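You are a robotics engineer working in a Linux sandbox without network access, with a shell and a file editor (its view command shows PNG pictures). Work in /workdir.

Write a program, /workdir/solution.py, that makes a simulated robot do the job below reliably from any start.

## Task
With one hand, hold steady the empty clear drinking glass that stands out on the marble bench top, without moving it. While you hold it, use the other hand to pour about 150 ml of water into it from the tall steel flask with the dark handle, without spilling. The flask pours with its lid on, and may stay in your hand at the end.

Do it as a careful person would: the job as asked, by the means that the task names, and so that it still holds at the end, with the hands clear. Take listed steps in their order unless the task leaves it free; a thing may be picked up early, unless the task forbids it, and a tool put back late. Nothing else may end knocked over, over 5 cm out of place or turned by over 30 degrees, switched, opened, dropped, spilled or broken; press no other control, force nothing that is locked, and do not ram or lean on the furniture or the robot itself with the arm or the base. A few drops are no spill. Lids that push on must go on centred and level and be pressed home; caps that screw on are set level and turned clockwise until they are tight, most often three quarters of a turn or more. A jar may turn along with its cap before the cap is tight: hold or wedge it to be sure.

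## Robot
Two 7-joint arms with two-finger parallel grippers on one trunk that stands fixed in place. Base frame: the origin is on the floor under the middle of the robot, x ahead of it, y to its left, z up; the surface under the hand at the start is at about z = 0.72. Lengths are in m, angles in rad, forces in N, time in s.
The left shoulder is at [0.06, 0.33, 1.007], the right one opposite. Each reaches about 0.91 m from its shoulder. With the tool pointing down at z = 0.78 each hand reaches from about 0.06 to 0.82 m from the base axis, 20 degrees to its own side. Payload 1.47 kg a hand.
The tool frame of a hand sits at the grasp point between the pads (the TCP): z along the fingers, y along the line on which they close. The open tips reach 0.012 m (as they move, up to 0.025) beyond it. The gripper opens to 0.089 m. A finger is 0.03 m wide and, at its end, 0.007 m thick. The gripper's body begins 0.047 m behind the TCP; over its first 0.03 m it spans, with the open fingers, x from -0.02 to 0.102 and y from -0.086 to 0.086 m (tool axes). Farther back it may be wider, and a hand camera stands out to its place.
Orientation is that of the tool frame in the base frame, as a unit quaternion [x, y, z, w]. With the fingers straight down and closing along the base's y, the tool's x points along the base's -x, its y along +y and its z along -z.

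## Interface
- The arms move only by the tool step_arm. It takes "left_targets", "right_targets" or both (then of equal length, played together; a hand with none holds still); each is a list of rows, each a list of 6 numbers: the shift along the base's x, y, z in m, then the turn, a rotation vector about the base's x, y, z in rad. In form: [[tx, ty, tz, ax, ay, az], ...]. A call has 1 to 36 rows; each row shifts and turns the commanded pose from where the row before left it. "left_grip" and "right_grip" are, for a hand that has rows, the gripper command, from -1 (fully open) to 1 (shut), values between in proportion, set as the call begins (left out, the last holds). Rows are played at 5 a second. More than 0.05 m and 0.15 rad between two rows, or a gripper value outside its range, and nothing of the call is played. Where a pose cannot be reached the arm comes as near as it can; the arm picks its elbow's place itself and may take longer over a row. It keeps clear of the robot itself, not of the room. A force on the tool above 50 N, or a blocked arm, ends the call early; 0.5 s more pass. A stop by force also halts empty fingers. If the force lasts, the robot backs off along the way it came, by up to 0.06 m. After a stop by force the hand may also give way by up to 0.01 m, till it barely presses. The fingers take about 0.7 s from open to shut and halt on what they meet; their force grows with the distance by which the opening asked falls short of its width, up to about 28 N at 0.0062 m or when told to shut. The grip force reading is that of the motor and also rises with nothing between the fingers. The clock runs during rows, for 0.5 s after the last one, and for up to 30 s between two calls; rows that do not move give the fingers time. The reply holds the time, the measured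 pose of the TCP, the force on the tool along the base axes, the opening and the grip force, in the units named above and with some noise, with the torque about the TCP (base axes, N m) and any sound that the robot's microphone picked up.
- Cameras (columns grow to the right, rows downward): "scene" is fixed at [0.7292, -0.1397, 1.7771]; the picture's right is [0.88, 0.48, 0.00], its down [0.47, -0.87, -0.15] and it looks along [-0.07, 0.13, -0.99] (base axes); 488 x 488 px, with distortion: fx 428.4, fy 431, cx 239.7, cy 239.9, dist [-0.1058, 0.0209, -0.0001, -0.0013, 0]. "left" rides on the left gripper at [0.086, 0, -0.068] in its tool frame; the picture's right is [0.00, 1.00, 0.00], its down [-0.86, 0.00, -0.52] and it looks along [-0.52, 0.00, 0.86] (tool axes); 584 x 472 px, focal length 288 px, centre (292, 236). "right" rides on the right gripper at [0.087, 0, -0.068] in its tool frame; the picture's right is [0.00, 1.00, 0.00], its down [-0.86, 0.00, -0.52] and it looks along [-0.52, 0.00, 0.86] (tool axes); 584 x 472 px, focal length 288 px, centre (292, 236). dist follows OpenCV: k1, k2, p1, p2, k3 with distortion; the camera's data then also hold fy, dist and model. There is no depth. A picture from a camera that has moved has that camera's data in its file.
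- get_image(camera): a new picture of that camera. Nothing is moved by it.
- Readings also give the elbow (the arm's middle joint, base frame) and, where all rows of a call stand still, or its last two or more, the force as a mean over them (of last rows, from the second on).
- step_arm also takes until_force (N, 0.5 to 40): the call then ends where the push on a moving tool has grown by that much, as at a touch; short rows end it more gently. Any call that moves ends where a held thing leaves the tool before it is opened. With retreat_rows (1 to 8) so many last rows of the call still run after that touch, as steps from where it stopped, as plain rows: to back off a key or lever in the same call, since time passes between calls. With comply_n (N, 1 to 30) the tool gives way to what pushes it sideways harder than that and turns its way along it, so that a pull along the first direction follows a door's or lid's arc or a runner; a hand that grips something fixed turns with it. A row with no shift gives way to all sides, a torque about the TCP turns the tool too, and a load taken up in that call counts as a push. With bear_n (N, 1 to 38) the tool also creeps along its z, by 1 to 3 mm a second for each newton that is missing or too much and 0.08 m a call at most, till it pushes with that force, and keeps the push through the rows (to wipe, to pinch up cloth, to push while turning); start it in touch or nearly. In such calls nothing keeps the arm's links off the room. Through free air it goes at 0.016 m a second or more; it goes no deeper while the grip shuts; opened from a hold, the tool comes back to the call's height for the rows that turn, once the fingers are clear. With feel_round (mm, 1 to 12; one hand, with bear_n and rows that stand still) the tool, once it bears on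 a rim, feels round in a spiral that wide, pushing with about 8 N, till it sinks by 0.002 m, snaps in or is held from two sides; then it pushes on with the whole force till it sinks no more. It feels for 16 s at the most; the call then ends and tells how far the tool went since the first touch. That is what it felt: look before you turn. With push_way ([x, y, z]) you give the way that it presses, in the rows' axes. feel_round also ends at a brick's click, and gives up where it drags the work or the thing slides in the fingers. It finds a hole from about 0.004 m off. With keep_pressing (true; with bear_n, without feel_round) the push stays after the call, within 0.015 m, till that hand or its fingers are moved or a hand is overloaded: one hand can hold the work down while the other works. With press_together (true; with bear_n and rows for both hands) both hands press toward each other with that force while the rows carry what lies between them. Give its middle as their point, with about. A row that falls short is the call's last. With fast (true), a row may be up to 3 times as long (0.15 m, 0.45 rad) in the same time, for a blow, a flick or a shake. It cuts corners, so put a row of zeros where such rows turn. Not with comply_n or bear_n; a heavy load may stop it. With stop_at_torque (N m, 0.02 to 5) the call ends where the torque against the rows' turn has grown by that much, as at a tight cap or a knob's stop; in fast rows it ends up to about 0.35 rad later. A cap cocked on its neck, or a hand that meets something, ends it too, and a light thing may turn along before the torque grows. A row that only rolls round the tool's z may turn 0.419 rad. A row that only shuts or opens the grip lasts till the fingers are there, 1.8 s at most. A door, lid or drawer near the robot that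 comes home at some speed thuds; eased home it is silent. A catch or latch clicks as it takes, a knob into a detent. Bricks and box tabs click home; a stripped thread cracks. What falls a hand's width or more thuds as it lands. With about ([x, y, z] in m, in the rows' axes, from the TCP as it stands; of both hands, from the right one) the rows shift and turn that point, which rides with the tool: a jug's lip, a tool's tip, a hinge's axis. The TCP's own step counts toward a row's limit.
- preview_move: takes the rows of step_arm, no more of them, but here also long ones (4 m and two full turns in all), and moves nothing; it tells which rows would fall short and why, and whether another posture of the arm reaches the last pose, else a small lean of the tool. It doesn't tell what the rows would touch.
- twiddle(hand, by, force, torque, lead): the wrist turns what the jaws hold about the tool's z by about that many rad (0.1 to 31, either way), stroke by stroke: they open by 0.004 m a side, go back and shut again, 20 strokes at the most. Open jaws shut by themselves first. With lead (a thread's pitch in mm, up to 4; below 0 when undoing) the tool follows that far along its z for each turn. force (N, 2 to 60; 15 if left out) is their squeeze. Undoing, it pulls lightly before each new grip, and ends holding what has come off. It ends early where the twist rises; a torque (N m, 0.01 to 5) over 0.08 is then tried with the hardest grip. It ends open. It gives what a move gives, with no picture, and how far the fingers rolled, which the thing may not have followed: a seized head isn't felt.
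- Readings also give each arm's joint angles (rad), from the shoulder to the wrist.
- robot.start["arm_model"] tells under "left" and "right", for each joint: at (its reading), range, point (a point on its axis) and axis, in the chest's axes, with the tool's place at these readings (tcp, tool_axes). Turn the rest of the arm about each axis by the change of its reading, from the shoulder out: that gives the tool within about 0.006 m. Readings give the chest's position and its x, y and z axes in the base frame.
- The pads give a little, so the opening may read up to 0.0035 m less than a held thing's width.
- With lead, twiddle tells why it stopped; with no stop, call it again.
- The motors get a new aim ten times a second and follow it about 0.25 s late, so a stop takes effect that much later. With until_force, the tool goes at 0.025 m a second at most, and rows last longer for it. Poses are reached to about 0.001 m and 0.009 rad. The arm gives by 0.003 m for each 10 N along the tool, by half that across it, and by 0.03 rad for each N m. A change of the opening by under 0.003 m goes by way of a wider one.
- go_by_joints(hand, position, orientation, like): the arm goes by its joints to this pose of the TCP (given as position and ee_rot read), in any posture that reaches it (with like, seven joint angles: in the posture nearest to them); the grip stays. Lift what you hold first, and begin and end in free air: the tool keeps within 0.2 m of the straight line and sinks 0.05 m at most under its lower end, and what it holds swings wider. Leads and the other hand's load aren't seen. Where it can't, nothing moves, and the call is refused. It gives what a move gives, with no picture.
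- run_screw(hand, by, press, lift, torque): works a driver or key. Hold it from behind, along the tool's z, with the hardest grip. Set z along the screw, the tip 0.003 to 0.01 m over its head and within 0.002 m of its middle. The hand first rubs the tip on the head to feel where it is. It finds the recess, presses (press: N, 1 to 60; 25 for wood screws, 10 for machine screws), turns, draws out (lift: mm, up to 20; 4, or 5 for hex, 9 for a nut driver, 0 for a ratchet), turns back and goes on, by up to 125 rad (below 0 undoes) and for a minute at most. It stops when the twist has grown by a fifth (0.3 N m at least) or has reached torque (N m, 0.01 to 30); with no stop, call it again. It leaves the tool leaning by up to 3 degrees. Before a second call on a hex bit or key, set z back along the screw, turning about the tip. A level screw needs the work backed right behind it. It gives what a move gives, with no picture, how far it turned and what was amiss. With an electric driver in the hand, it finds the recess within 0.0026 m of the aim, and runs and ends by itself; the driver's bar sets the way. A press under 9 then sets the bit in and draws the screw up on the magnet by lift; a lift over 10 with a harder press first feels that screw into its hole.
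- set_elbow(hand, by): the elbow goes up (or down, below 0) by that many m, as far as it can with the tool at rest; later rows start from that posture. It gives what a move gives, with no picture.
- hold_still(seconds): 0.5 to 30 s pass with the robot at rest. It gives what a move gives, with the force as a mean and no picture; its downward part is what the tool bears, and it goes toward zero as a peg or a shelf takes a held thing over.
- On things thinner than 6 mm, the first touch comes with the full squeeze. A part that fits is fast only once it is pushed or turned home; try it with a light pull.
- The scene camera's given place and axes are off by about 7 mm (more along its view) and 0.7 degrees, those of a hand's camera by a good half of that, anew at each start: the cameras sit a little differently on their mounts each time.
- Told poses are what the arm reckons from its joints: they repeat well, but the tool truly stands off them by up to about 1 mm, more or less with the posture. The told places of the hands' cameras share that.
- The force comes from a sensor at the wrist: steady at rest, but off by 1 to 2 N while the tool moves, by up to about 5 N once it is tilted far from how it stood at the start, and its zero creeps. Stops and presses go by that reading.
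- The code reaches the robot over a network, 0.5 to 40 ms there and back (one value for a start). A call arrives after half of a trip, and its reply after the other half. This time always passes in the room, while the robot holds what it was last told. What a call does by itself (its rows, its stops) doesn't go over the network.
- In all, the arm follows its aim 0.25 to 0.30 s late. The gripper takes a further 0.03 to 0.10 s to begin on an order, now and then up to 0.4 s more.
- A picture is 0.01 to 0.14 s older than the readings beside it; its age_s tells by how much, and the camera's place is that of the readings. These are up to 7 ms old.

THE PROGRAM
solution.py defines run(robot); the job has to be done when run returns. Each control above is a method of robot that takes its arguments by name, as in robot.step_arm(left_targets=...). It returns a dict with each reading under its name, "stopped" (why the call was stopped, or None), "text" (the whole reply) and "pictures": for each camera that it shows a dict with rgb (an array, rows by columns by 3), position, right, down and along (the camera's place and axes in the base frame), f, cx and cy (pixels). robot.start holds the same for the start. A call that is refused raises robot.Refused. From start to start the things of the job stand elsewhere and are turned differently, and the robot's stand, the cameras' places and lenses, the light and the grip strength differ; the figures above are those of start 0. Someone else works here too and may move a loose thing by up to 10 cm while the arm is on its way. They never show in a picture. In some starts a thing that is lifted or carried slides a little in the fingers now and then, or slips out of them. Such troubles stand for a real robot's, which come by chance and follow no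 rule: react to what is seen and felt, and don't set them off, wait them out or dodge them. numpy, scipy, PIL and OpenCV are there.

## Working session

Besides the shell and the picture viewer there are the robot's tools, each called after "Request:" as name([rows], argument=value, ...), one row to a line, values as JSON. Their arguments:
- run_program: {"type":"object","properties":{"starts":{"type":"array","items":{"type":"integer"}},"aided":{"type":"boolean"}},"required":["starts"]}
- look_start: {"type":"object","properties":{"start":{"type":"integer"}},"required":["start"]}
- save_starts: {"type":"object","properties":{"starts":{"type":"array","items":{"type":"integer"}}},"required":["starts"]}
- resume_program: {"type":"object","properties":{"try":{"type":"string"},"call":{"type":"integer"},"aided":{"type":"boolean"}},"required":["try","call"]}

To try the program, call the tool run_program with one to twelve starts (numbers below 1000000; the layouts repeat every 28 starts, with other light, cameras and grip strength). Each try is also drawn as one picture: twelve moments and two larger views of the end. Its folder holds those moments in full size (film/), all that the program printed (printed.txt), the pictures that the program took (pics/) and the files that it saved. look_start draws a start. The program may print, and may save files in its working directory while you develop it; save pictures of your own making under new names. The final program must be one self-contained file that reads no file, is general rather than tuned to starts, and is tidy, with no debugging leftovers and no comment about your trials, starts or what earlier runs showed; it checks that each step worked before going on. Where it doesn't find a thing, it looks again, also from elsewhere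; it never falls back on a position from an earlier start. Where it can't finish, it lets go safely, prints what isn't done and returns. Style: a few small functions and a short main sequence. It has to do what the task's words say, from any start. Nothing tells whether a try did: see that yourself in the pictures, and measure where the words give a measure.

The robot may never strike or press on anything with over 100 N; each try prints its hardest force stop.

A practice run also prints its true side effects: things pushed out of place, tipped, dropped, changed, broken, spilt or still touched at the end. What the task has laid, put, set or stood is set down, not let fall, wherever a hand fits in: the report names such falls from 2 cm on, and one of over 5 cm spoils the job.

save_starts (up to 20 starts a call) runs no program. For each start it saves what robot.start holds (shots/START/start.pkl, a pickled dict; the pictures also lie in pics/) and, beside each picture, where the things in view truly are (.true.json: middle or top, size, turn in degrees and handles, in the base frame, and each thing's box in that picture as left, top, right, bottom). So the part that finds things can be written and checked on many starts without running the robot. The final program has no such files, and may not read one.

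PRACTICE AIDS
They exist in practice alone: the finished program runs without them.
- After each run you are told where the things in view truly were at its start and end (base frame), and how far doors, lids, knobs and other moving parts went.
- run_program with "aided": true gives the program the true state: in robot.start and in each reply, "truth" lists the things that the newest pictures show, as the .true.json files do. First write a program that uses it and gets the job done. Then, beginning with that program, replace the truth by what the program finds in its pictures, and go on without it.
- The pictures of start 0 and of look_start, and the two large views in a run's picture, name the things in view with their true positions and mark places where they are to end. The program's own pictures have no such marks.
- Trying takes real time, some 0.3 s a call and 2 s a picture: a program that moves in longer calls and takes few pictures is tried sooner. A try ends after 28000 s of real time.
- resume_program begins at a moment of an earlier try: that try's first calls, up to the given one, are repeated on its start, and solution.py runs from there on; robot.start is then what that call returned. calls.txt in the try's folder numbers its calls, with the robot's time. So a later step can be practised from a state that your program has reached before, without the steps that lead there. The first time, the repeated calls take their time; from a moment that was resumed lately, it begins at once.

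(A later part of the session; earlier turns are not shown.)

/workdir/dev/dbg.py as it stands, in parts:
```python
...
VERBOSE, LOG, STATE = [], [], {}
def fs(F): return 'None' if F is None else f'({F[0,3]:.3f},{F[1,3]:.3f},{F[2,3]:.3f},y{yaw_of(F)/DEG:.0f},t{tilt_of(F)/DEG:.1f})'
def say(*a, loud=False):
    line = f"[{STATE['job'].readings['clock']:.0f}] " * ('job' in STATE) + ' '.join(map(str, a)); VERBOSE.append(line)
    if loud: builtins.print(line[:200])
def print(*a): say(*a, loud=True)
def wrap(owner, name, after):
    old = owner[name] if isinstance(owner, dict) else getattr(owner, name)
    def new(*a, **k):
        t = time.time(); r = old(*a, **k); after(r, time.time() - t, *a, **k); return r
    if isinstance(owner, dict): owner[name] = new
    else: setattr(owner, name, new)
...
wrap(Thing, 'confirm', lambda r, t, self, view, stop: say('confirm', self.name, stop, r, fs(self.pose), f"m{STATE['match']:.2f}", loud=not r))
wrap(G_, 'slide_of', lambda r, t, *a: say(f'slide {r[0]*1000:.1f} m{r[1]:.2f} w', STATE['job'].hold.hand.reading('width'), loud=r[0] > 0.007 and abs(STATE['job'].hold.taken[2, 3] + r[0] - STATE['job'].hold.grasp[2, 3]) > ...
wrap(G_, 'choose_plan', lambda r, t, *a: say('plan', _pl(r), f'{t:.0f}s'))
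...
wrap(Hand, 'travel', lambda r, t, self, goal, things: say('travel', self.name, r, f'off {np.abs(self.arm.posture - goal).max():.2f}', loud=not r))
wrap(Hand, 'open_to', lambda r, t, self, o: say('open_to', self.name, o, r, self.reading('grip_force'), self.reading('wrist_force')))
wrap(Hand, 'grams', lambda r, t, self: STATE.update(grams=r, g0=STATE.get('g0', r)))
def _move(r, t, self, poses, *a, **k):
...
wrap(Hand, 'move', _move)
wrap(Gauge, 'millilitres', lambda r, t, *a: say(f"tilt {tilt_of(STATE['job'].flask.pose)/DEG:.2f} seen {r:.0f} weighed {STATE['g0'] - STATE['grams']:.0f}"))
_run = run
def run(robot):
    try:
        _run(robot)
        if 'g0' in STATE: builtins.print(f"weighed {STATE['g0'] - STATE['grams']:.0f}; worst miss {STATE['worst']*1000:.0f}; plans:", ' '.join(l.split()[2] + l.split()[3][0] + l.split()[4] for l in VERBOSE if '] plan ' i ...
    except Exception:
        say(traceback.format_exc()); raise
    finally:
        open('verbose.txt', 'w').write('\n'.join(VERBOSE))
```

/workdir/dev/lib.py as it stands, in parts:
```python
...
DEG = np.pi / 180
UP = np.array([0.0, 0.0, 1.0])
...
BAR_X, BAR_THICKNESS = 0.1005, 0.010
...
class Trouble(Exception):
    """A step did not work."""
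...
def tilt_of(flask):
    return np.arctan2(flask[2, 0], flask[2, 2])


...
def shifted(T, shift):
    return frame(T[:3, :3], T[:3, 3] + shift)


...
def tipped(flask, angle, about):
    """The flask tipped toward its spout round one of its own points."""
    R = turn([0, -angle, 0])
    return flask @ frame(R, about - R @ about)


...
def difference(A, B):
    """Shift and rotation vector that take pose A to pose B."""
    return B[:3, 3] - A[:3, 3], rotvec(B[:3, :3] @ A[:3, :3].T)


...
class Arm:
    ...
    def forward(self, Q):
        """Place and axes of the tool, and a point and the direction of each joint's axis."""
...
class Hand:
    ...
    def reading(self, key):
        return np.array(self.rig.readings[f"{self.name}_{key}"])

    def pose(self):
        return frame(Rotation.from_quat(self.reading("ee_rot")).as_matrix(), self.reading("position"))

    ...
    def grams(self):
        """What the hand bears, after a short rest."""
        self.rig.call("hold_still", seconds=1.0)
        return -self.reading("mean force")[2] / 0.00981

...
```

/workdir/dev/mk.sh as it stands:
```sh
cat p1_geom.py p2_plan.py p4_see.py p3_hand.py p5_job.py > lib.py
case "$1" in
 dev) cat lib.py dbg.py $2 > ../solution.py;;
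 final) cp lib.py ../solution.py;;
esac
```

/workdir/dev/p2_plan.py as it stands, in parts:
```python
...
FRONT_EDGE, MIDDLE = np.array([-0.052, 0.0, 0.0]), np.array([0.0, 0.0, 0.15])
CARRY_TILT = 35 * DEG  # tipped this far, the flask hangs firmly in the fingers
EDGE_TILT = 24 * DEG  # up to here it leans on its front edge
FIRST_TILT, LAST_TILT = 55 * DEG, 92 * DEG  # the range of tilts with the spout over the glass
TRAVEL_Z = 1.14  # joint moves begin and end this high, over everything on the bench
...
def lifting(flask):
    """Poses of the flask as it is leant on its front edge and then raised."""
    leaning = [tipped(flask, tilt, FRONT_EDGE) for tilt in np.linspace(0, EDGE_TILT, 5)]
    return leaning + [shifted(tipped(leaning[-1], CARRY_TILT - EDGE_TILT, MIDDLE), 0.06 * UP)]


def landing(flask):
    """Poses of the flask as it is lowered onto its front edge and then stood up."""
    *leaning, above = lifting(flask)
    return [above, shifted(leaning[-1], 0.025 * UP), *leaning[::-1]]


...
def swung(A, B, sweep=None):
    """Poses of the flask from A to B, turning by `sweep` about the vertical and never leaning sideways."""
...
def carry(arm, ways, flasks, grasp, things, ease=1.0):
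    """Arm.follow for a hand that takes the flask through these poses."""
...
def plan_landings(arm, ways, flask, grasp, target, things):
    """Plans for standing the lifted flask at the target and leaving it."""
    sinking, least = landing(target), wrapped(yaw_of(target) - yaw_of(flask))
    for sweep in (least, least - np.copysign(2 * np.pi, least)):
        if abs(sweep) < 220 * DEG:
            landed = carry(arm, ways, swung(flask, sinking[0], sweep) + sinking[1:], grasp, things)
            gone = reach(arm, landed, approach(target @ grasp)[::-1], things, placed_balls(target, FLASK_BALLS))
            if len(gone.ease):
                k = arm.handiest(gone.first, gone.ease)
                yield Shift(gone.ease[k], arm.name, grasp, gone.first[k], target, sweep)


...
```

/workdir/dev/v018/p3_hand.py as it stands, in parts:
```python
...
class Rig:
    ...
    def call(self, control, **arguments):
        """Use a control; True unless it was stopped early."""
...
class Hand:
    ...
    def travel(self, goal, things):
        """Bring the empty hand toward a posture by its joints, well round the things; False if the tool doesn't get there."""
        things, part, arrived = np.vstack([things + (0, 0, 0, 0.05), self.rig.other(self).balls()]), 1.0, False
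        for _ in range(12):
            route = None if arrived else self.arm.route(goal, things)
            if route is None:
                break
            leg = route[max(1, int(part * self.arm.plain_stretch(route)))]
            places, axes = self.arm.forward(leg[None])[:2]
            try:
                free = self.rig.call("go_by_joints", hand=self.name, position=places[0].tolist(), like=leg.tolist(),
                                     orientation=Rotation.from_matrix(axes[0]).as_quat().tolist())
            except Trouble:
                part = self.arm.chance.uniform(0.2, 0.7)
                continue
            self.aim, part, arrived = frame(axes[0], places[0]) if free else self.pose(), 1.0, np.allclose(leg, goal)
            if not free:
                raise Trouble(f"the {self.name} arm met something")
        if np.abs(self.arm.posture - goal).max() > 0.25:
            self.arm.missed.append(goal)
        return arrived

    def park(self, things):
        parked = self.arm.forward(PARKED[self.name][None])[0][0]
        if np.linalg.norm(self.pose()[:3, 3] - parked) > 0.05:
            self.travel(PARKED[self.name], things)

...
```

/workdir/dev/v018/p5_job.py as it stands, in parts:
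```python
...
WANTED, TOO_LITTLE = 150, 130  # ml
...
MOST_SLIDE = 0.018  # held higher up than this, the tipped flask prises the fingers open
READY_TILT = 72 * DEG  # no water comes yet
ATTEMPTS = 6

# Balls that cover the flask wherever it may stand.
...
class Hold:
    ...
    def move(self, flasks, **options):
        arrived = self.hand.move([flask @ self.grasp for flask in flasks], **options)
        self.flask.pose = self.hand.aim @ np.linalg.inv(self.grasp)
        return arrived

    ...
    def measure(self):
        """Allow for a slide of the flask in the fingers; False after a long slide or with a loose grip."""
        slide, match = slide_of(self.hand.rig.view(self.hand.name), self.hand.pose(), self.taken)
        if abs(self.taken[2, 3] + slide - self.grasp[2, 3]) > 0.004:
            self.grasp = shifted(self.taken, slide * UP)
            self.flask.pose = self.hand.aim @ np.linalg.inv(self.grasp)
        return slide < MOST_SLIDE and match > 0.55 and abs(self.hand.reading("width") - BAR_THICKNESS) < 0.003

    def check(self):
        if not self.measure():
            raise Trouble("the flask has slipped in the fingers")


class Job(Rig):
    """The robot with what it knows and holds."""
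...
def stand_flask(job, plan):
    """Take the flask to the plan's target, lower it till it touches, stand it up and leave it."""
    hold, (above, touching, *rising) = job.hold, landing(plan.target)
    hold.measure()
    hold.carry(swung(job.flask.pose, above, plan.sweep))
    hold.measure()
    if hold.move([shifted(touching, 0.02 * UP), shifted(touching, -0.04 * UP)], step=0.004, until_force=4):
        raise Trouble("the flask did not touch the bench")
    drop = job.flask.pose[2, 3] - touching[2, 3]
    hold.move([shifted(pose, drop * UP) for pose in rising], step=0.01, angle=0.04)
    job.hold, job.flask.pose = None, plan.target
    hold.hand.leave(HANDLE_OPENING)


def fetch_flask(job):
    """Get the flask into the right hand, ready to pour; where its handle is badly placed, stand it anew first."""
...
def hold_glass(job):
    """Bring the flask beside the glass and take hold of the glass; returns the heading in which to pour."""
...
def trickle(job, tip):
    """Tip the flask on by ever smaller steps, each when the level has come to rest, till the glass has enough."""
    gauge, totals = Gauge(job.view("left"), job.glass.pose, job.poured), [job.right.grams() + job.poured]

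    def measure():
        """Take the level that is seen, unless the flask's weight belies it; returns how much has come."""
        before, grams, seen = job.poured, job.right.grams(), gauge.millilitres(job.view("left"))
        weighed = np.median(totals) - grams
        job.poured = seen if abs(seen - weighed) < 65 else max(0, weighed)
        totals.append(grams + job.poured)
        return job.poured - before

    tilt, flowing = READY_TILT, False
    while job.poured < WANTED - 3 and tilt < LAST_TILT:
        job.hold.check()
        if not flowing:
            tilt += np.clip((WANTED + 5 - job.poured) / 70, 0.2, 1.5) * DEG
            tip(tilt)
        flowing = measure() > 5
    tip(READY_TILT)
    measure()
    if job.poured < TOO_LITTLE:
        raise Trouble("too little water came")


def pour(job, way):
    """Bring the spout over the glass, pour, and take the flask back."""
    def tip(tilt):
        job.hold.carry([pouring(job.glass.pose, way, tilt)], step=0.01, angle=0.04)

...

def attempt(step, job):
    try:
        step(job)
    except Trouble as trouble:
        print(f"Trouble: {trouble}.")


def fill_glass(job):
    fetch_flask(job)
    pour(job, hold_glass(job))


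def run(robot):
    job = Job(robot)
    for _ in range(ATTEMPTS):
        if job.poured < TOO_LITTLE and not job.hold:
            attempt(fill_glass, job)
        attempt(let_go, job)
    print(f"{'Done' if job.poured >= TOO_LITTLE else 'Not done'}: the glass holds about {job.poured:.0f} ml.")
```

```bash
cd /workdir/dev && export OMP_NUM_THREADS=1 OPENBLAS_NUM_THREADS=1 && python - <<'EOF'
def sub(fn, a, b):
    s = open(fn).read(); assert s.count(a) == 1, (fn, a, s.count(a)); open(fn, 'w').write(s.replace(a, b))
sub('p2_plan.py', "CARRY_TILT = 35 * DEG  # tipped this far, the flask hangs firmly in the fingers\nEDGE_TILT = 24 * DEG  # up to here it leans on its front edge\n",
 "CARRY_TILT = 28 * DEG  # tipped this far, the flask hangs firmly in the fingers\n")
sub('p2_plan.py', '''    leaning = [tipped(flask, tilt, FRONT_EDGE) for tilt in np.linspace(0, EDGE_TILT, 5)]
    return leaning + [shifted(tipped(leaning[-1], CARRY_TILT - EDGE_TILT, MIDDLE), 0.06 * UP)]


def landing(flask):
    """Poses of the flask as it is lowered onto its front edge and then stood up."""
    *leaning, above = lifting(flask)
    return [above, shifted(leaning[-1], 0.025 * UP), *leaning[::-1]]
''', '''    leaning = [tipped(flask, tilt, FRONT_EDGE) for tilt in np.linspace(0, CARRY_TILT, 5)]
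    return leaning + [shifted(leaning[-1], 0.06 * UP)]
''')
sub('p2_plan.py', "sinking, least = landing(target), wrapped", "sinking, least = lifting(target)[::-1], wrapped")

sub('p5_job.py', '''        return slide < MOST_SLIDE and match > 0.55 and abs(self.hand.reading("width") - BAR_THICKNESS) < 0.003

    def check(self):
        if not self.measure():
            raise Trouble("the flask has slipped in the fingers")
''', '''        play = self.hand.reading("width") - BAR_THICKNESS
        prised = play > 0.0012 and tilt_of(self.flask.pose) > FIRST_TILT
        return slide < MOST_SLIDE and match > 0.5 and play > -0.003 and not prised

    def check(self):
        if not self.measure():
            raise Trouble("the flask has slipped in the fingers")

    def lower(self, depth):
        """Lower the flask till the bench is felt to bear a good part of it."""
        hanging, deepest = self.hand.grams(), shifted(self.flask.pose, -depth * UP)
        for _ in range(ATTEMPTS):
            if self.move([deepest], step=0.004, until_force=4):
                break
            self.move([shifted(self.flask.pose, -0.002 * UP)])
            if self.hand.grams() < hanging - 300:
                return
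        raise Trouble("the flask did not touch the bench")
''')
sub('p5_job.py', '''    hold, (above, touching, *rising) = job.hold, landing(plan.target)
    hold.measure()
    hold.carry(swung(job.flask.pose, above, plan.sweep))
    hold.measure()
    if hold.move([shifted(touching, 0.02 * UP), shifted(touching, -0.04 * UP)], step=0.004, until_force=4):
        raise Trouble("the flask did not touch the bench")
    drop = job.flask.pose[2, 3] - touching[2, 3]
    hold.move([shifted(pose, drop * UP) for pose in rising], step=0.01, angle=0.04)
    job.hold, job.flask.pose = None, plan.target
''', '''    hold, (above, touching, *rising) = job.hold, lifting(plan.target)[::-1]
    hold.measure()
    hold.carry(swung(job.flask.pose, above, plan.sweep))
    hold.lower(0.1)
    hold.measure()
    offset = job.flask.pose[:3, 3] - touching[:3, 3]
    hold.move([shifted(pose, offset) for pose in rising], step=0.01, angle=0.04)
    job.hold, job.flask.pose = None, shifted(plan.target, offset * (1, 1, 0))
''')
EOF
sh mk.sh; (python t4.py 0 > o0.txt & python t4.py 1 > o1.txt; wait); cat o0.txt o1.txt | cut -c1-200
```

```text
0 (0.75,-0.15,-107) [0.85 0.08] fetch 0.71 90 56/2/z1.12 60/3/z1.10 0.9s
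2 (0.77,-0.17,-148) [0.79 0.13] fetch 0.73 105 79/3/z1.03 29/2/z1.10 1.0s
4 (0.68,-0.29,-177) [0.51 0.08] fetch 0.35 90 85/2/z1.13 50/2/z1.10 1.3s
6 (0.63,-0.18,114) [0.64 0.08] fetch None | turn 0.61 right 51 (0.50,-0.28,165) 58/2/z1.13 fetch 0.61 90 87/2/z1.12 31/2/z1.10 4.2s
8 (0.68,-0.31,128) [ 0.74 -0.07] fetch None | turn 0.73 right 37 (0.58,-0.36,165) 33/1/z1.12 fetch 0.73 75 85/2/z1.13 51/3/z1.10 2.6s
10 (0.56,-0.33,44) [0.54 0.08] fetch None | turn 0.70 left -59 (0.50,-0.20,-15) 60/3/z1.08 fetch 0.86 120 26/1/z1.13 49/2/z1.10 3.3s
12 (0.82,-0.17,55) [0.72 0.08] fetch None | turn 0.20 left -70 (0.50,-0.20,-15) 56/3/z1.10 fetch 0.81 120 56/4/z1.03 30/2/z1.10 10.9s
14 (0.61,-0.24,55) [0.61 0.03] fetch None | turn 0.71 left -70 (0.42,-0.28,-15) 58/3/z1.08 fetch 0.75 120 21/1/z1.13 60/3/z1.00 4.7s
16 (0.69,-0.24,41) [0.69 0.04] fetch None | turn 0.75 left -56 (0.50,-0.20,-15) 48/2/z1.10 fetch 0.75 105 67/4/z1.05 36/2/z1.10 3.5s
18 (0.62,-0.29,-176) [0.57 0.08] fetch 0.74 90 89/2/z1.13 33/2/z1.10 0.7s
20 (0.82,-0.13,116) [0.62 0.13] fetch None | turn 0.72 right 49 (0.58,-0.36,165) 49/2/z1.13 fetch 0.75 90 83/3/z1.06 40/2/z1.10 4.1s
22 (0.67,-0.29,154) [0.69 0.06] fetch None | turn 0.51 right 11 (0.58,-0.36,165) 30/2/z1.10 fetch 0.65 90 79/3/z1.13 51/3/z1.10 40.1s
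24 (0.64,-0.32,-74) [0.67 0.03] fetch 0.69 120 39/1/z1.12 28/2/z1.10 1.0s
26 (0.64,-0.26,-64) [0.78 0.08] fetch 0.87 105 56/4/z1.04 49/3/z1.10 1.1s
1 (0.62,-0.19,31) [0.74 0.04] fetch None | turn 0.78 left -46 (0.50,-0.20,-15) 42/1/z1.10 fetch 0.90 120 56/4/z1.03 34/2/z1.10 2.9s
3 (0.68,-0.25,-64) [0.69 0.01] fetch 0.86 105 53/3/z1.05 57/3/z1.00 1.2s
5 (0.55,-0.13,-6) [0.55 0.08] fetch 0.20 120 | turn 0.70 right -9 (0.58,-0.12,-15) 35/1/z1.13 fetch 0.70 120 33/1/z1.13 49/2/z1.10 2.2s
7 (0.67,-0.23,-72) [0.74 0.07] fetch 0.90 120 57/4/z1.05 32/2/z1.10 1.1s
9 (0.78,-0.27,55) [0.61 0.03] fetch None | turn 0.90 right -70 (0.42,-0.36,-15) 83/3/z1.10 fetch 0.90 120 22/1/z1.13 81/4/z1.01 4.3s
11 (0.62,-0.16,156) [0.72 0.08] fetch None | turn 0.69 right 9 (0.58,-0.36,165) 29/2/z1.11 fetch 0.73 90 77/3/z1.08 30/2/z1.10 5.2s
13 (0.62,-0.27,-133) [ 0.74 -0.04] fetch 0.82 90 64/3/z1.13 33/2/z1.10 0.7s
15 (0.60,-0.15,-53) [0.78 0.08] fetch 0.86 105 58/4/z1.06 49/3/z1.10 1.0s
17 (0.72,-0.22,-71) [0.8  0.08] fetch 0.57 105 59/2/z1.13 35/2/z1.10 1.0s
19 (0.61,-0.25,-87) [0.77 0.03] fetch 0.19 120 | turn 0.59 right -3 (0.66,-0.36,-90) 69/2/z1.12 fetch 0.72 90 62/2/z1.13 51/3/z1.10 3.5s
21 (0.66,-0.33,-74) [ 0.74 -0.12] fetch 0.45 75 61/2/z1.13 103/3/z1.08 1.2s
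23 (0.76,-0.13,171) [0.6  0.08] fetch None | turn 0.72 right 9 (0.50,-0.20,-180) 37/1/z1.11 fetch 0.72 75 88/2/z1.11 80/1/z1.10 5.9s
25 (0.64,-0.21,137) [0.69 0.06] fetch None | turn 0.61 right 43 (0.66,-0.28,-180) 32/1/z1.12 fetch 0.61 90 77/2/z1.13 29/2/z1.10 7.0s
27 (0.73,-0.24,114) [0.78 0.03] fetch None | turn 0.78 right 51 (0.58,-0.36,165) 42/2/z1.12 fetch 0.78 75 83/2/z1.12 51/3/z1.10 3.0s
```

```bash
cd /workdir/dev && export OMP_NUM_THREADS=1 OPENBLAS_NUM_THREADS=1 && python - <<'EOF'
def sub(fn, a, b):
    s = open(fn).read(); assert s.count(a) == 1, (fn, a, s.count(a)); open(fn, 'w').write(s.replace(a, b))
sub('p5_job.py', '''    while job.poured < WANTED - 3 and tilt < LAST_TILT:
        job.hold.check()
        if not flowing:
            tilt += np.clip((WANTED + 5 - job.poured) / 70, 0.2, 1.5) * DEG
            tip(tilt)
        flowing = measure() > 5
    tip(READY_TILT)
    measure()
''', '''    try:
        while job.poured < WANTED - 3 and tilt < LAST_TILT:
            job.hold.check()
            if not flowing:
                tilt += np.clip((WANTED + 5 - job.poured) / 70, 0.2, 1.5) * DEG
                tip(tilt)
            flowing = measure() > 5
    finally:
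        tip(READY_TILT)
        measure()
''')
s = open('p5_job.py').read()
s = s[:s.index('def attempt(step, job):')] + '''def fill_glass(job):
    fetch_flask(job)
    pour(job, hold_glass(job))


def attempt(step, job):
    """Whether the step went through without trouble."""
    try:
        step(job)
    except Trouble as trouble:
        print(f"Trouble: {trouble}.")
        return False
    return True


def run(robot):
    job = Job(robot)
    for _ in range(2 * ATTEMPTS):
        attempt(fill_glass, job)
        hands_clear = any(attempt(let_go, job) for _ in range(ATTEMPTS))
        if job.poured >= TOO_LITTLE or not hands_clear:
            break
    if job.poured >= TOO_LITTLE:
        print(f"Done: the glass holds about {job.poured:.0f} ml.")
    else:
        print(f"Not done: only about {job.poured:.0f} of the {WANTED} ml are poured.")
    if not hands_clear:
        print("Not done: the hands are not both free and clear.")
'''
open('p5_job.py', 'w').write(s)
sub('p3_hand.py', '''        if np.abs(self.arm.posture - goal).max() > 0.25:
''', '''        if arrived:
            self.match_elbow(goal)
        if np.abs(self.arm.posture - goal).max() > 0.25:
''')
sub('p3_hand.py', '''    def park(self, things):
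''', '''    def match_elbow(self, goal):
        """With the tool at rest, bring the elbow to the height that it has in the posture aimed at."""
        height, wanted = self.arm.forward(np.array([self.arm.posture, goal]))[2][:, 3, 2]
        if 0.12 < np.abs(self.arm.posture - goal).max() < 1 and abs(wanted - height) > 0.005:
            self.rig.call("set_elbow", hand=self.name, by=float(wanted - height))

    def park(self, things):
''')
s = open('dbg.py').read()
s = s.replace("wrap(Hand, 'open_to',", '''_me = Hand.match_elbow
def match_elbow(self, goal):
    q0 = self.arm.posture.copy(); _me(self, goal); q1 = self.arm.posture
    el = self.arm.forward(np.array([q0, q1, goal]))[2][:, 3]
    if np.abs(q0 - goal).max() > 0.12: say('elbow', self.name, f'off {np.abs(q0 - goal).max():.2f} -> {np.abs(q1 - goal).max():.2f}', 'goal', np.round(goal, 2), 'was', np.round(q0, 2), 'elbows', el.round(3).tolist(), 'tool moved', np.round(difference(self.aim, self.pose())[0] * 1000), loud=True)
Hand.match_elbow = match_elbow
wrap(Hold, 'lower', lambda r, t, self, d: say('lowered', fs(self.flask.pose), 'grams', round(STATE['grams'])))
wrap(Hand, 'open_to',''')
s = s.replace("wrap(Hand, 'grams', lambda r, t, self: STATE.update(grams=r, g0=STATE.get('g0', r)))", "wrap(Hand, 'grams', lambda r, t, self: (STATE.update(grams=r), say('grams', round(r))))\nwrap(Gauge, '__init__', lambda *a: STATE.pop('g0', None))")
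s = s.replace("weighed {STATE['g0'] - STATE['grams']:.0f}\"))", "weighed {STATE.setdefault('g0', STATE['grams']) - STATE['grams']:.0f}\"))")
s = s.replace("""f"weighed {STATE['g0'] - STATE['grams']:.0f}; worst""", '''f"worst''')
open('dbg.py', 'w').write(s)
EOF
sh mk.sh dev; python -c "import sys; sys.path.insert(0,'..'); import solution"
```

```text
(no output)
```

Request:
run_program(starts=[57,62,66])

```text
start 57: the program ran to its end; ended at 249 s after 136 calls; force stops 0; side effects: none; picture: runs/020_start57/film.png
truly, at the start (base frame, m): drinking glass middle [0.736, 0.045, 0.79], turned -90.0 degrees; steel flask middle [0.63, -0.183, 0.866], turned 31.0 degrees; flask lid middle [0.617, -0.191, 1.012], turned 31.0 degrees
truly, at the end (base frame, m): drinking glass middle [0.735, 0.044, 0.79], turned -90.0 degrees; steel flask middle [0.507, -0.202, 0.866], turned -15.0 degrees; flask lid middle [0.492, -0.198, 1.012], turned -15.0 degrees; white tray middle [0.747, 0.052, 0.729], turned -90.0 degrees
[19] elbow left off 0.12 -> 0.12 goal [ 1.23  0.15 -0.87  1.88  1.76  0.71 -1.89] was [ 1.12  0.13 -0.75  1.88  1.75  0.7  -1.9 ] elbows [[0.126, 0.276, 1.292], [0.126, 0.276, 1.292], [0.124, 0.271, 1
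[80] elbow right off 0.58 -> 0.04 goal [ 1.46 -1.43 -1.35  1.96  0.12  1.01 -1.4 ] was [ 1.41 -0.91 -1.58  1.91  0.7   1.22 -1.8 ] elbows [[0.074, -0.568, 1.186], [0.076, -0.621, 1.068], [0.078, -0.62
[249] Done: the glass holds about 155 ml.
worst miss 3; plans: Shiftl0.91 Fetchr0.67

start 62: the program ran to its end; ended at 260 s after 147 calls; force stops 0; side effects: none; picture: runs/020_start62/film.png
truly, at the start (base frame, m): drinking glass middle [0.643, 0.081, 0.79], turned -90.0 degrees; steel flask middle [0.628, -0.168, 0.866], turned 114.0 degrees; flask lid middle [0.634, -0.182, 1.012], turned 114.0 degrees
truly, at the end (base frame, m): drinking glass middle [0.643, 0.081, 0.79], turned -90.0 degrees; steel flask middle [0.485, -0.44, 0.866], turned 165.0 degrees; flask lid middle [0.5, -0.444, 1.012], turned 165.0 degrees; white tray middle [0.654, 0.088, 0.729], turned -90.0 degrees
truly, parts that move: right dressing table drawer slides from 0 (shut) to 280 (open) mm: 0 at the start, 0 to 0 on the way, 0 at the end
[232] slide 7.1 m1.11 w 0.0101
[248] slide 13.2 m1.21 w 0.0101
[260] Done: the glass holds about 171 ml.
worst miss 3; plans: Shiftr0.77 Fetchr0.59

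start 66: the program ran to its end; ended at 248 s after 136 calls; force stops 0; side effects: none; picture: runs/020_start66/film.png
truly, at the start (base frame, m): drinking glass middle [0.536, 0.081, 0.79], turned -90.0 degrees; steel flask middle [0.567, -0.316, 0.866], turned 44.0 degrees; flask lid middle [0.556, -0.327, 1.012], turned 44.0 degrees
truly, at the end (base frame, m): drinking glass middle [0.536, 0.081, 0.79], turned -90.0 degrees; steel flask middle [0.51, -0.199, 0.866], turned -16.0 degrees; flask lid middle [0.495, -0.195, 1.012], turned -16.0 degrees; white tray middle [0.547, 0.088, 0.729], turned -90.0 degrees
truly, parts that move: right dressing table drawer slides from 0 (shut) to 280 (open) mm: 0 at the start, 0 to 0 on the way, 0 at the end
[86] elbow right off 0.47 -> 0.03 goal [ 1.44 -1.34 -1.38  1.96  0.23  1.02 -1.47] was [ 1.41 -0.92 -1.58  1.91  0.7   1.22 -1.79] elbows [[0.074, -0.568, 1.185], [0.073, -0.615, 1.09], [0.074, -0.617
[248] Done: the glass holds about 156 ml.
worst miss 3; plans: Shiftl0.93 Fetchr0.78
```

```bash
cd /workdir && for s in 57 62 66; do echo == $s; grep -E 'tilt|lowered|slide|grams' runs/020_start$s/verbose.txt | cut -c1-100 | awk '/tilt/{print; next} /slide/{printf "   (%s %s %s)", $3,$4,$6; next} /lowered/{print; next} {printf " g%s ", $3}'; done
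```

```text
== 57
   (0.3 m1.08 0.0099) g1221  g243 [59] lowered (0.494,-0.200,0.741,y-16,t27.9) grams 243
   (0.7 m1.14 0.0099)   (1.2 m1.19 0.0099)   (0.9 m0.99 0.0099)   (0.7 m1.02 0.0099)   (0.5 m1.04 0.0099) g1290    (0.6 m1.05 0.0099) g1292 [162] tilt 73.50 seen 0 weighed 0
   (0.7 m1.05 0.0099) g1312 [165] tilt 75.00 seen 0 weighed -20
   (0.7 m1.02 0.0099) g1302 [168] tilt 76.50 seen 0 weighed -10
   (0.4 m1.03 0.0099) g1301 [172] tilt 78.00 seen 0 weighed -9
   (0.0 m1.13 0.0099) g1294 [175] tilt 79.50 seen 0 weighed -2
   (0.6 m1.13 0.0099) g1283 [178] tilt 81.00 seen 0 weighed 8
   (0.7 m1.06 0.0099) g1285 [182] tilt 82.50 seen 19 weighed 6
   (0.5 m1.06 0.0099) g1284 [184] tilt 82.50 seen 16 weighed 7
   (0.5 m1.05 0.0099) g1277 [188] tilt 84.00 seen 29 weighed 14
   (0.5 m1.06 0.0099) g1232 [190] tilt 84.00 seen 68 weighed 59
   (0.3 m1.06 0.0099) g1226 [193] tilt 84.00 seen 73 weighed 65
   (0.4 m1.07 0.0099) g1227 [195] tilt 84.00 seen 66 weighed 64
   (0.3 m1.07 0.0099) g1191 [199] tilt 85.27 seen 110 weighed 101
   (0.3 m1.06 0.0099) g1159 [202] tilt 85.27 seen 127 weighed 133
   (0.3 m1.04 0.0099) g1165 [204] tilt 85.27 seen 124 weighed 126
   (0.3 m1.03 0.0099) g1149 [208] tilt 85.71 seen 153 weighed 143
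 g1137 [211] tilt 72.00 seen 155 weighed 155
   (-0.0 m0.99 0.0099) g1238  g294 [237] lowered (0.492,-0.196,0.741,y-16,t27.9) grams 294
   (1.0 m1.20 0.0099)== 62
   (0.4 m1.02 0.0101) g1333  g218 [61] lowered (0.506,-0.281,0.740,y165,t27.9) grams 218
   (-0.7 m1.19 0.0101)   (1.0 m1.34 0.0101)   (0.5 m1.17 0.0101)   (-0.4 m1.13 0.0101)   (-0.7 m1.18 0.0101) g1168    (2.7 m1.17 0.0101) g1179 [162] tilt 73.50 seen 0 weighed 0
   (2.3 m1.21 0.0101) g1165 [166] tilt 75.00 seen 0 weighed 14
   (2.1 m1.21 0.0101) g1159 [169] tilt 76.50 seen 0 weighed 20
   (2.3 m1.22 0.0101) g1144 [172] tilt 78.00 seen 0 weighed 36
   (2.3 m1.18 0.0101) g1163 [176] tilt 79.50 seen 0 weighed 16
   (2.2 m1.18 0.0101) g1177 [179] tilt 81.00 seen 0 weighed 2
   (2.9 m1.16 0.0101) g1168 [182] tilt 82.50 seen 9 weighed 11
   (2.3 m1.17 0.0101) g1179 [185] tilt 82.50 seen 11 weighed 0
   (2.2 m1.18 0.0101) g1112 [188] tilt 84.00 seen 33 weighed 67
   (2.2 m1.11 0.0101) g1082 [191] tilt 84.00 seen 61 weighed 98
   (2.2 m1.10 0.0101) g1094 [193] tilt 84.00 seen 65 weighed 86
   (2.2 m1.12 0.0101) g1069 [197] tilt 85.28 seen 102 weighed 110
   (2.5 m1.07 0.0101) g1023 [199] tilt 85.28 seen 131 weighed 156
   (2.2 m1.09 0.0101) g1016 [202] tilt 85.28 seen 136 weighed 163
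   (2.2 m1.09 0.0101) g1034 [205] tilt 85.28 seen 132 weighed 146
   (2.3 m1.09 0.0101) g1027 [208] tilt 85.61 seen 145 weighed 153
   (2.2 m1.06 0.0101) g1027 [211] tilt 85.61 seen 141 weighed 153
   (2.2 m1.07 0.0101) g1019 [214] tilt 85.81 seen 142 weighed 160
   (2.5 m1.04 0.0101) g982 [218] tilt 86.01 seen 171 weighed 198
 g972 [221] tilt 72.00 seen 171 weighed 207
   (7.1 m1.11 0.0101) g970  g-3 [248] lowered (0.506,-0.443,0.747,y165,t28.1) grams -3
   (13.2 m1.21 0.0101)== 66
   (-0.2 m1.07 0.0099) g1294  g272 [65] lowered (0.494,-0.198,0.742,y-14,t27.9) grams 272
   (-0.9 m1.22 0.0099)   (1.8 m0.99 0.0099)   (1.2 m1.02 0.0099)   (1.1 m1.04 0.0099)   (1.8 m1.08 0.0099) g1286    (2.7 m1.09 0.0099) g1257 [165] tilt 73.50 seen 0 weighed 0
   (2.2 m1.06 0.0099) g1242 [168] tilt 75.00 seen 0 weighed 15
   (2.1 m1.07 0.0099) g1268 [172] tilt 76.50 seen 0 weighed -11
   (1.8 m1.05 0.0099) g1259 [175] tilt 78.00 seen 0 weighed -2
   (1.3 m1.06 0.0099) g1265 [178] tilt 79.50 seen 0 weighed -8
   (1.7 m0.94 0.0099) g1264 [182] tilt 81.00 seen 0 weighed -7
   (2.4 m0.91 0.0099) g1268 [185] tilt 82.50 seen 18 weighed -11
   (1.3 m0.89 0.0099) g1257 [187] tilt 82.50 seen 16 weighed 0
   (2.0 m0.89 0.0099) g1198 [191] tilt 84.00 seen 50 weighed 59
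   (1.6 m0.88 0.0099) g1143 [193] tilt 84.00 seen 82 weighed 114
   (1.9 m0.87 0.0099) g1139 [196] tilt 84.00 seen 82 weighed 118
   (0.7 m0.88 0.0099) g1157 [199] tilt 85.05 seen 117 weighed 100
   (2.5 m0.90 0.0099) g1110 [202] tilt 85.05 seen 128 weighed 147
   (1.2 m0.89 0.0099) g1126 [204] tilt 85.05 seen 125 weighed 130
   (2.3 m0.86 0.0099) g1096 [208] tilt 85.47 seen 153 weighed 161
 g1070 [211] tilt 72.00 seen 156 weighed 187
   (1.3 m1.03 0.0099) g1061  g145 [236] lowered (0.492,-0.195,0.742,y-14,t28.2) grams 145
   (1.6 m1.01 0.0099)
```

```bash
cd /workdir && for s in 56 58 59 60 61 63 64 65 67; do echo == $s; grep -E 'tilt' runs/018_start$s/verbose.txt | awk '{printf "%s:%s ", $3,$5}'; echo; done
```

```text
== 56
73.50:0 75.00:0 76.50:0 78.00:0 79.50:0 81.00:0 82.50:0 84.00:38 84.00:29 85.50:80 85.50:120 85.50:134 85.50:130 85.86:152 72.00:149 
== 58
73.50:0 75.00:0 76.50:0 78.00:0 79.50:0 81.00:0 82.50:24 82.50:20 84.00:38 84.00:80 84.00:79 85.09:123 85.09:125 85.51:153 72.00:153 
== 59
73.50:0 75.00:0 76.50:0 78.00:0 79.50:0 81.00:0 82.50:0 84.00:39 84.00:70 84.00:82 84.00:78 85.10:113 85.10:127 85.10:127 85.51:150 72.00:152 
== 60
73.50:0 75.00:0 76.50:0 78.00:0 79.50:0 81.00:17 81.00:17 82.50:25 82.50:26 84.00:31 85.50:97 85.50:138 85.50:145 85.50:142 85.70:149 72.00:145 
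== 61
73.50:0 75.00:0 76.50:0 78.00:0 79.50:0 81.00:0 82.50:8 82.50:11 84.00:36 84.00:61 84.00:73 84.00:71 85.19:96 85.19:132 85.19:142 85.19:138 85.44:153 72.00:149 
== 63
73.50:0 75.00:0 76.50:0 78.00:0 79.50:0 81.00:0 82.50:0 84.00:42 84.00:71 84.00:82 84.00:82 85.05:117 85.05:130 85.05:130 85.41:148 72.00:145 
== 64
73.50:0 75.00:0 76.50:0 78.00:0 79.50:0 81.00:0 82.50:33 82.50:31 84.00:31 85.50:117 85.50:153 72.00:155 
== 65
73.50:0 75.00:0 76.50:0 78.00:0 79.50:0 81.00:0 82.50:0 84.00:49 84.00:73 84.00:74 85.16:119 85.16:139 85.16:135 85.44:142 85.44:138 85.69:165 72.00:162 
== 67
73.50:0 75.00:0 76.50:0 78.00:0 79.50:0 81.00:0 82.50:16 82.50:29 82.50:19 84.00:20 85.50:92 85.50:131 85.50:145 85.50:146 85.70:158 72.00:155 
```

```bash
cd /workdir/dev && export OMP_NUM_THREADS=1 OPENBLAS_NUM_THREADS=1 && python - <<'EOF'
def sub(fn, a, b):
    s = open(fn).read(); assert s.count(a) == 1, (fn, a, s.count(a)); open(fn, 'w').write(s.replace(a, b))
sub('p5_job.py', "while job.poured < WANTED - 3 and", "while job.poured < WANTED - 10 and")
sub('p5_job.py', "tilt += np.clip((WANTED + 5 - job.poured) / 70, 0.2, 1.5) * DEG", "tilt += min((WANTED - job.poured) / ML_PER_DEGREE, 1.0 if job.poured else 1.5) * DEG")
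sub('p5_job.py', "READY_TILT = 72 * DEG  # no water comes yet\n", "READY_TILT = 72 * DEG  # no water comes yet\nML_PER_DEGREE = 60  # what further tipping brings once the water runs\n")
sub('dbg.py', "np.round(difference(self.aim, self.pose())[0] * 1000), loud=True)", "np.round(difference(self.aim, self.pose())[0] * 1000), loud=np.abs(q1 - goal).max() > np.abs(q0 - goal).max() + 0.03)")
sub('dbg.py', "loud=r[0] > 0.007 and", "loud=r[0] > 0.016 and")
EOF
sh mk.sh dev; python -c "import sys; sys.path.insert(0,'..'); import solution"
```

```text
(no output)
```

Request:
run_program(starts=[68,69,70,71,72,73,74,75,76,77,78,79])

```text
start 68: the program ran to its end; ended at 278 s after 145 calls; force stops 0; side effects: none; picture: runs/021_start68/film.png
truly, at the start (base frame, m): drinking glass middle [0.719, 0.081, 0.79], turned -90.0 degrees; steel flask middle [0.833, -0.154, 0.866], turned 55.0 degrees
truly, at the end (base frame, m): drinking glass middle [0.719, 0.083, 0.79], turned -89.0 degrees; steel flask middle [0.511, -0.198, 0.866], turned -16.0 degrees; flask lid middle [0.496, -0.194, 1.012], turned -16.0 degrees; white tray middle [0.73, 0.088, 0.729], turned -90.0 degrees
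truly, parts that move: right dressing table drawer slides from 0 (shut) to 280 (open) mm: 0 at the start, 0 to 0 on the way, 0 at the end
[278] Done: the glass holds about 138 ml.
worst miss 3; plans: Shiftl0.35 Shiftl0.35 Fetchr0.77

start 69: the program ran to its end; ended at 338 s after 200 calls; force stops 0; side effects: none; picture: runs/021_start69/film.png
truly, at the start (base frame, m): drinking glass middle [0.736, -0.04, 0.79], turned -90.0 degrees; steel flask middle [0.606, -0.279, 0.866], turned -133.0 degrees; flask lid middle [0.617, -0.267, 1.012], turned -133.0 degrees
truly, at the end (base frame, m): drinking glass middle [0.735, -0.04, 0.79], turned -91.0 degrees; steel flask middle [0.652, -0.296, 0.866], turned -137.0 degrees; flask lid middle [0.663, -0.285, 1.012], turned -137.0 degrees; white tray middle [0.747, -0.033, 0.729], turned -90.0 degrees
[58] spot glass False (0.739,-0.034,0.724,y-0,t0.0)
[136] Trouble: the flask has slipped in the fingers.
[338] Done: the glass holds about 158 ml.
worst miss 4; plans: Fetchr0.75 Fetchr0.74 Fetchr0.70

start 70: the program ran to its end; ended at 245 s after 136 calls; force stops 0; side effects: none; picture: runs/021_start70/film.png
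truly, at the start (base frame, m): drinking glass middle [0.613, 0.031, 0.79], turned -90.0 degrees; steel flask middle [0.616, -0.227, 0.866], turned 55.0 degrees; flask lid middle [0.607, -0.24, 1.012], turned 55.0 degrees
truly, at the end (base frame, m): drinking glass middle [0.613, 0.032, 0.79], turned -90.0 degrees; steel flask middle [0.511, -0.199, 0.866], turned -14.0 degrees; flask lid middle [0.496, -0.195, 1.012], turned -14.0 degrees; white tray middle [0.624, 0.038, 0.729], turned -90.0 degrees
truly, parts that move: right dressing table drawer slides from 0 (shut) to 280 (open) mm: 0 at the start, 0 to 0 on the way, 0 at the end
[245] Done: the glass holds about 153 ml.
worst miss 4; plans: Shiftl0.89 Fetchr0.80

start 71: the program ran to its end; ended at 201 s after 121 calls; force stops 0; side effects: none; picture: runs/021_start71/film.png
truly, at the start (base frame, m): drinking glass middle [0.778, 0.081, 0.79], turned -90.0 degrees; steel flask middle [0.611, -0.158, 0.866], turned -53.0 degrees; flask lid middle [0.602, -0.146, 1.012], turned -53.0 degrees
truly, at the end (base frame, m): drinking glass middle [0.778, 0.081, 0.79], turned -90.0 degrees; steel flask middle [0.613, -0.153, 0.866], turned -55.0 degrees; flask lid middle [0.604, -0.141, 1.012], turned -55.0 degrees; white tray middle [0.789, 0.088, 0.729], turned -90.0 degrees
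truly, parts that move: right dressing table drawer slides from 0 (shut) to 280 (open) mm: 0 at the start, 0 to 0 on the way, 0 at the end
[201] Done: the glass holds about 146 ml.
worst miss 4; plans: Fetchr0.85 Fetchr0.77

start 72: the program ran to its end; ended at 258 s after 144 calls; force stops 0; side effects: none; picture: runs/021_start72/film.png
truly, at the start (base frame, m): drinking glass middle [0.686, 0.041, 0.79], turned -90.0 degrees; steel flask middle [0.7, -0.232, 0.866], turned 41.0 degrees; flask lid middle [0.688, -0.242, 1.012], turned 41.0 degrees
truly, at the end (base frame, m): drinking glass middle [0.686, 0.041, 0.79], turned -90.0 degrees; steel flask middle [0.506, -0.197, 0.866], turned -17.0 degrees; flask lid middle [0.492, -0.192, 1.012], turned -17.0 degrees; white tray middle [0.697, 0.048, 0.729], turned -90.0 degrees
truly, parts that move: right dressing table drawer slides from 0 (shut) to 280 (open) mm: 0 at the start, 0 to 0 on the way, 0 at the end
[258] Done: the glass holds about 159 ml.
worst miss 4; plans: Shiftl0.93 Fetchr0.90

start 73: the program ran to its end; ended at 194 s after 116 calls; force stops 0; side effects: none; picture: runs/021_start73/film.png
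truly, at the start (base frame, m): drinking glass middle [0.8, 0.081, 0.79], turned -90.0 degrees; steel flask middle [0.729, -0.239, 0.866], turned -71.0 degrees; flask lid middle [0.724, -0.224, 1.012], turned -71.0 degrees
truly, at the end (base frame, m): drinking glass middle [0.8, 0.081, 0.79], turned -90.0 degrees; steel flask middle [0.737, -0.239, 0.866], turned -74.0 degrees; flask lid middle [0.732, -0.224, 1.012], turned -74.0 degrees; white tray middle [0.811, 0.088, 0.729], turned -90.0 degrees
[194] Done: the glass holds about 142 ml.
worst miss 3; plans: Fetchr0.56 Fetchr0.49

start 74: the program ran to its end; ended at 198 s after 123 calls; force stops 0; side effects: none; picture: runs/021_start74/film.png
truly, at the start (base frame, m): drinking glass middle [0.571, 0.081, 0.79], turned -90.0 degrees; steel flask middle [0.6, -0.292, 0.866], turned -176.0 degrees; flask lid middle [0.616, -0.291, 1.012], turned -176.0 degrees
truly, at the end (base frame, m): drinking glass middle [0.571, 0.081, 0.79], turned -90.0 degrees; steel flask middle [0.567, -0.363, 0.866], turned 179.0 degrees; flask lid middle [0.582, -0.363, 1.012], turned 179.0 degrees; white tray middle [0.582, 0.088, 0.729], turned -90.0 degrees
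[198] Done: the glass holds about 153 ml.
worst miss 3; plans: Fetchr0.71

start 75: the program ran to its end; ended at 241 s after 138 calls; force stops 0; side effects: none; picture: runs/021_start75/film.png
truly, at the start (base frame, m): drinking glass middle [0.773, 0.031, 0.79], turned -90.0 degrees; steel flask middle [0.611, -0.27, 0.866], turned -87.0 degrees; flask lid middle [0.61, -0.254, 1.012], turned -87.0 degrees
truly, at the end (base frame, m): drinking glass middle [0.773, 0.031, 0.79], turned -90.0 degrees; steel flask middle [0.67, -0.287, 0.866], turned -77.0 degrees; flask lid middle [0.667, -0.272, 1.012], turned -77.0 degrees; white tray middle [0.784, 0.038, 0.729], turned -90.0 degrees
[241] Done: the glass holds about 142 ml.
worst miss 4; plans: Shiftr0.82 Fetchr0.83

start 76: the program ran to its end; ended at 268 s after 149 calls; force stops 0; side effects: none; picture: runs/021_start76/film.png
truly, at the start (base frame, m): drinking glass middle [0.619, 0.131, 0.79], turned -90.0 degrees; steel flask middle [0.809, -0.115, 0.866], turned 116.0 degrees
truly, at the end (base frame, m): drinking glass middle [0.619, 0.131, 0.79], turned -90.0 degrees; steel flask middle [0.569, -0.444, 0.866], turned 179.0 degrees; flask lid middle [0.584, -0.444, 1.012], turned 179.0 degrees; white tray middle [0.63, 0.138, 0.729], turned -90.0 degrees
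[268] Done: the glass holds about 152 ml.
worst miss 3; plans: Shiftr0.81 Fetchr0.62

start 77: the program ran to its end; ended at 193 s after 110 calls; force stops 0; side effects: none; picture: runs/021_start77/film.png
truly, at the start (base frame, m): drinking glass middle [0.736, -0.117, 0.79], turned -90.0 degrees; steel flask middle [0.66, -0.349, 0.866], turned -74.0 degrees; flask lid middle [0.656, -0.334, 1.012], turned -74.0 degrees; right dressing table drawer middle [0.682, 0.74, 0.946], slid to 0.0 (shut 0.0, open 0.28)
truly, at the end (base frame, m): drinking glass middle [0.736, -0.118, 0.79], turned -90.0 degrees; steel flask middle [0.662, -0.343, 0.866], turned -75.0 degrees; flask lid middle [0.658, -0.328, 1.012], turned -75.0 degrees; white tray middle [0.747, -0.11, 0.729], turned -90.0 degrees
truly, parts that move: right dressing table drawer slides from 0 (shut) to 280 (open) mm: 0 at the start, 0 to 0 on the way, 0 at the end
[193] Done: the glass holds about 149 ml.
worst miss 3; plans: Fetchr0.58 Fetchr0.41

start 78: the program ran to its end; ended at 251 s after 141 calls; force stops 0; side effects: none; picture: runs/021_start78/film.png
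truly, at the start (base frame, m): drinking glass middle [0.686, 0.062, 0.79], turned -90.0 degrees; steel flask middle [0.659, -0.281, 0.866], turned 154.0 degrees; flask lid middle [0.673, -0.288, 1.012], turned 154.0 degrees
truly, at the end (base frame, m): drinking glass middle [0.685, 0.062, 0.79], turned -90.0 degrees; steel flask middle [0.408, -0.439, 0.866], turned 165.0 degrees; flask lid middle [0.423, -0.443, 1.012], turned 165.0 degrees; white tray middle [0.697, 0.069, 0.729], turned -90.0 degrees
[251] Done: the glass holds about 148 ml.
worst miss 3; plans: Shiftr0.78 Fetchr0.39

start 79: the program ran to its end; ended at 354 s after 180 calls; force stops 0; side effects: none; picture: runs/021_start79/film.png
truly, at the start (base frame, m): drinking glass middle [0.605, 0.081, 0.79], turned -90.0 degrees; steel flask middle [0.743, -0.132, 0.866], turned 171.0 degrees; flask lid middle [0.758, -0.134, 1.012], turned 171.0 degrees
truly, at the end (base frame, m): drinking glass middle [0.605, 0.081, 0.79], turned -90.0 degrees; steel flask middle [0.48, -0.445, 0.866], turned 178.0 degrees; flask lid middle [0.496, -0.445, 1.012], turned 178.0 degrees; white tray middle [0.616, 0.088, 0.729], turned -90.0 degrees
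truly, parts that move: right dressing table drawer slides from 0 (shut) to 280 (open) mm: 0 at the start, 0 to 0 on the way, 0 at the end
[143] Trouble: the flask has slipped in the fingers.
[159] slide 21.5 m1.08 w 0.0101
[328] slide 17.1 m1.06 w 0.0101
[342] slide 28.9 m1.03 w 0.0101
[354] Done: the glass holds about 153 ml.
worst miss 4; plans: Shiftr0.79 Shiftr0.85 Fetchr0.73 Fetchr0.76
```

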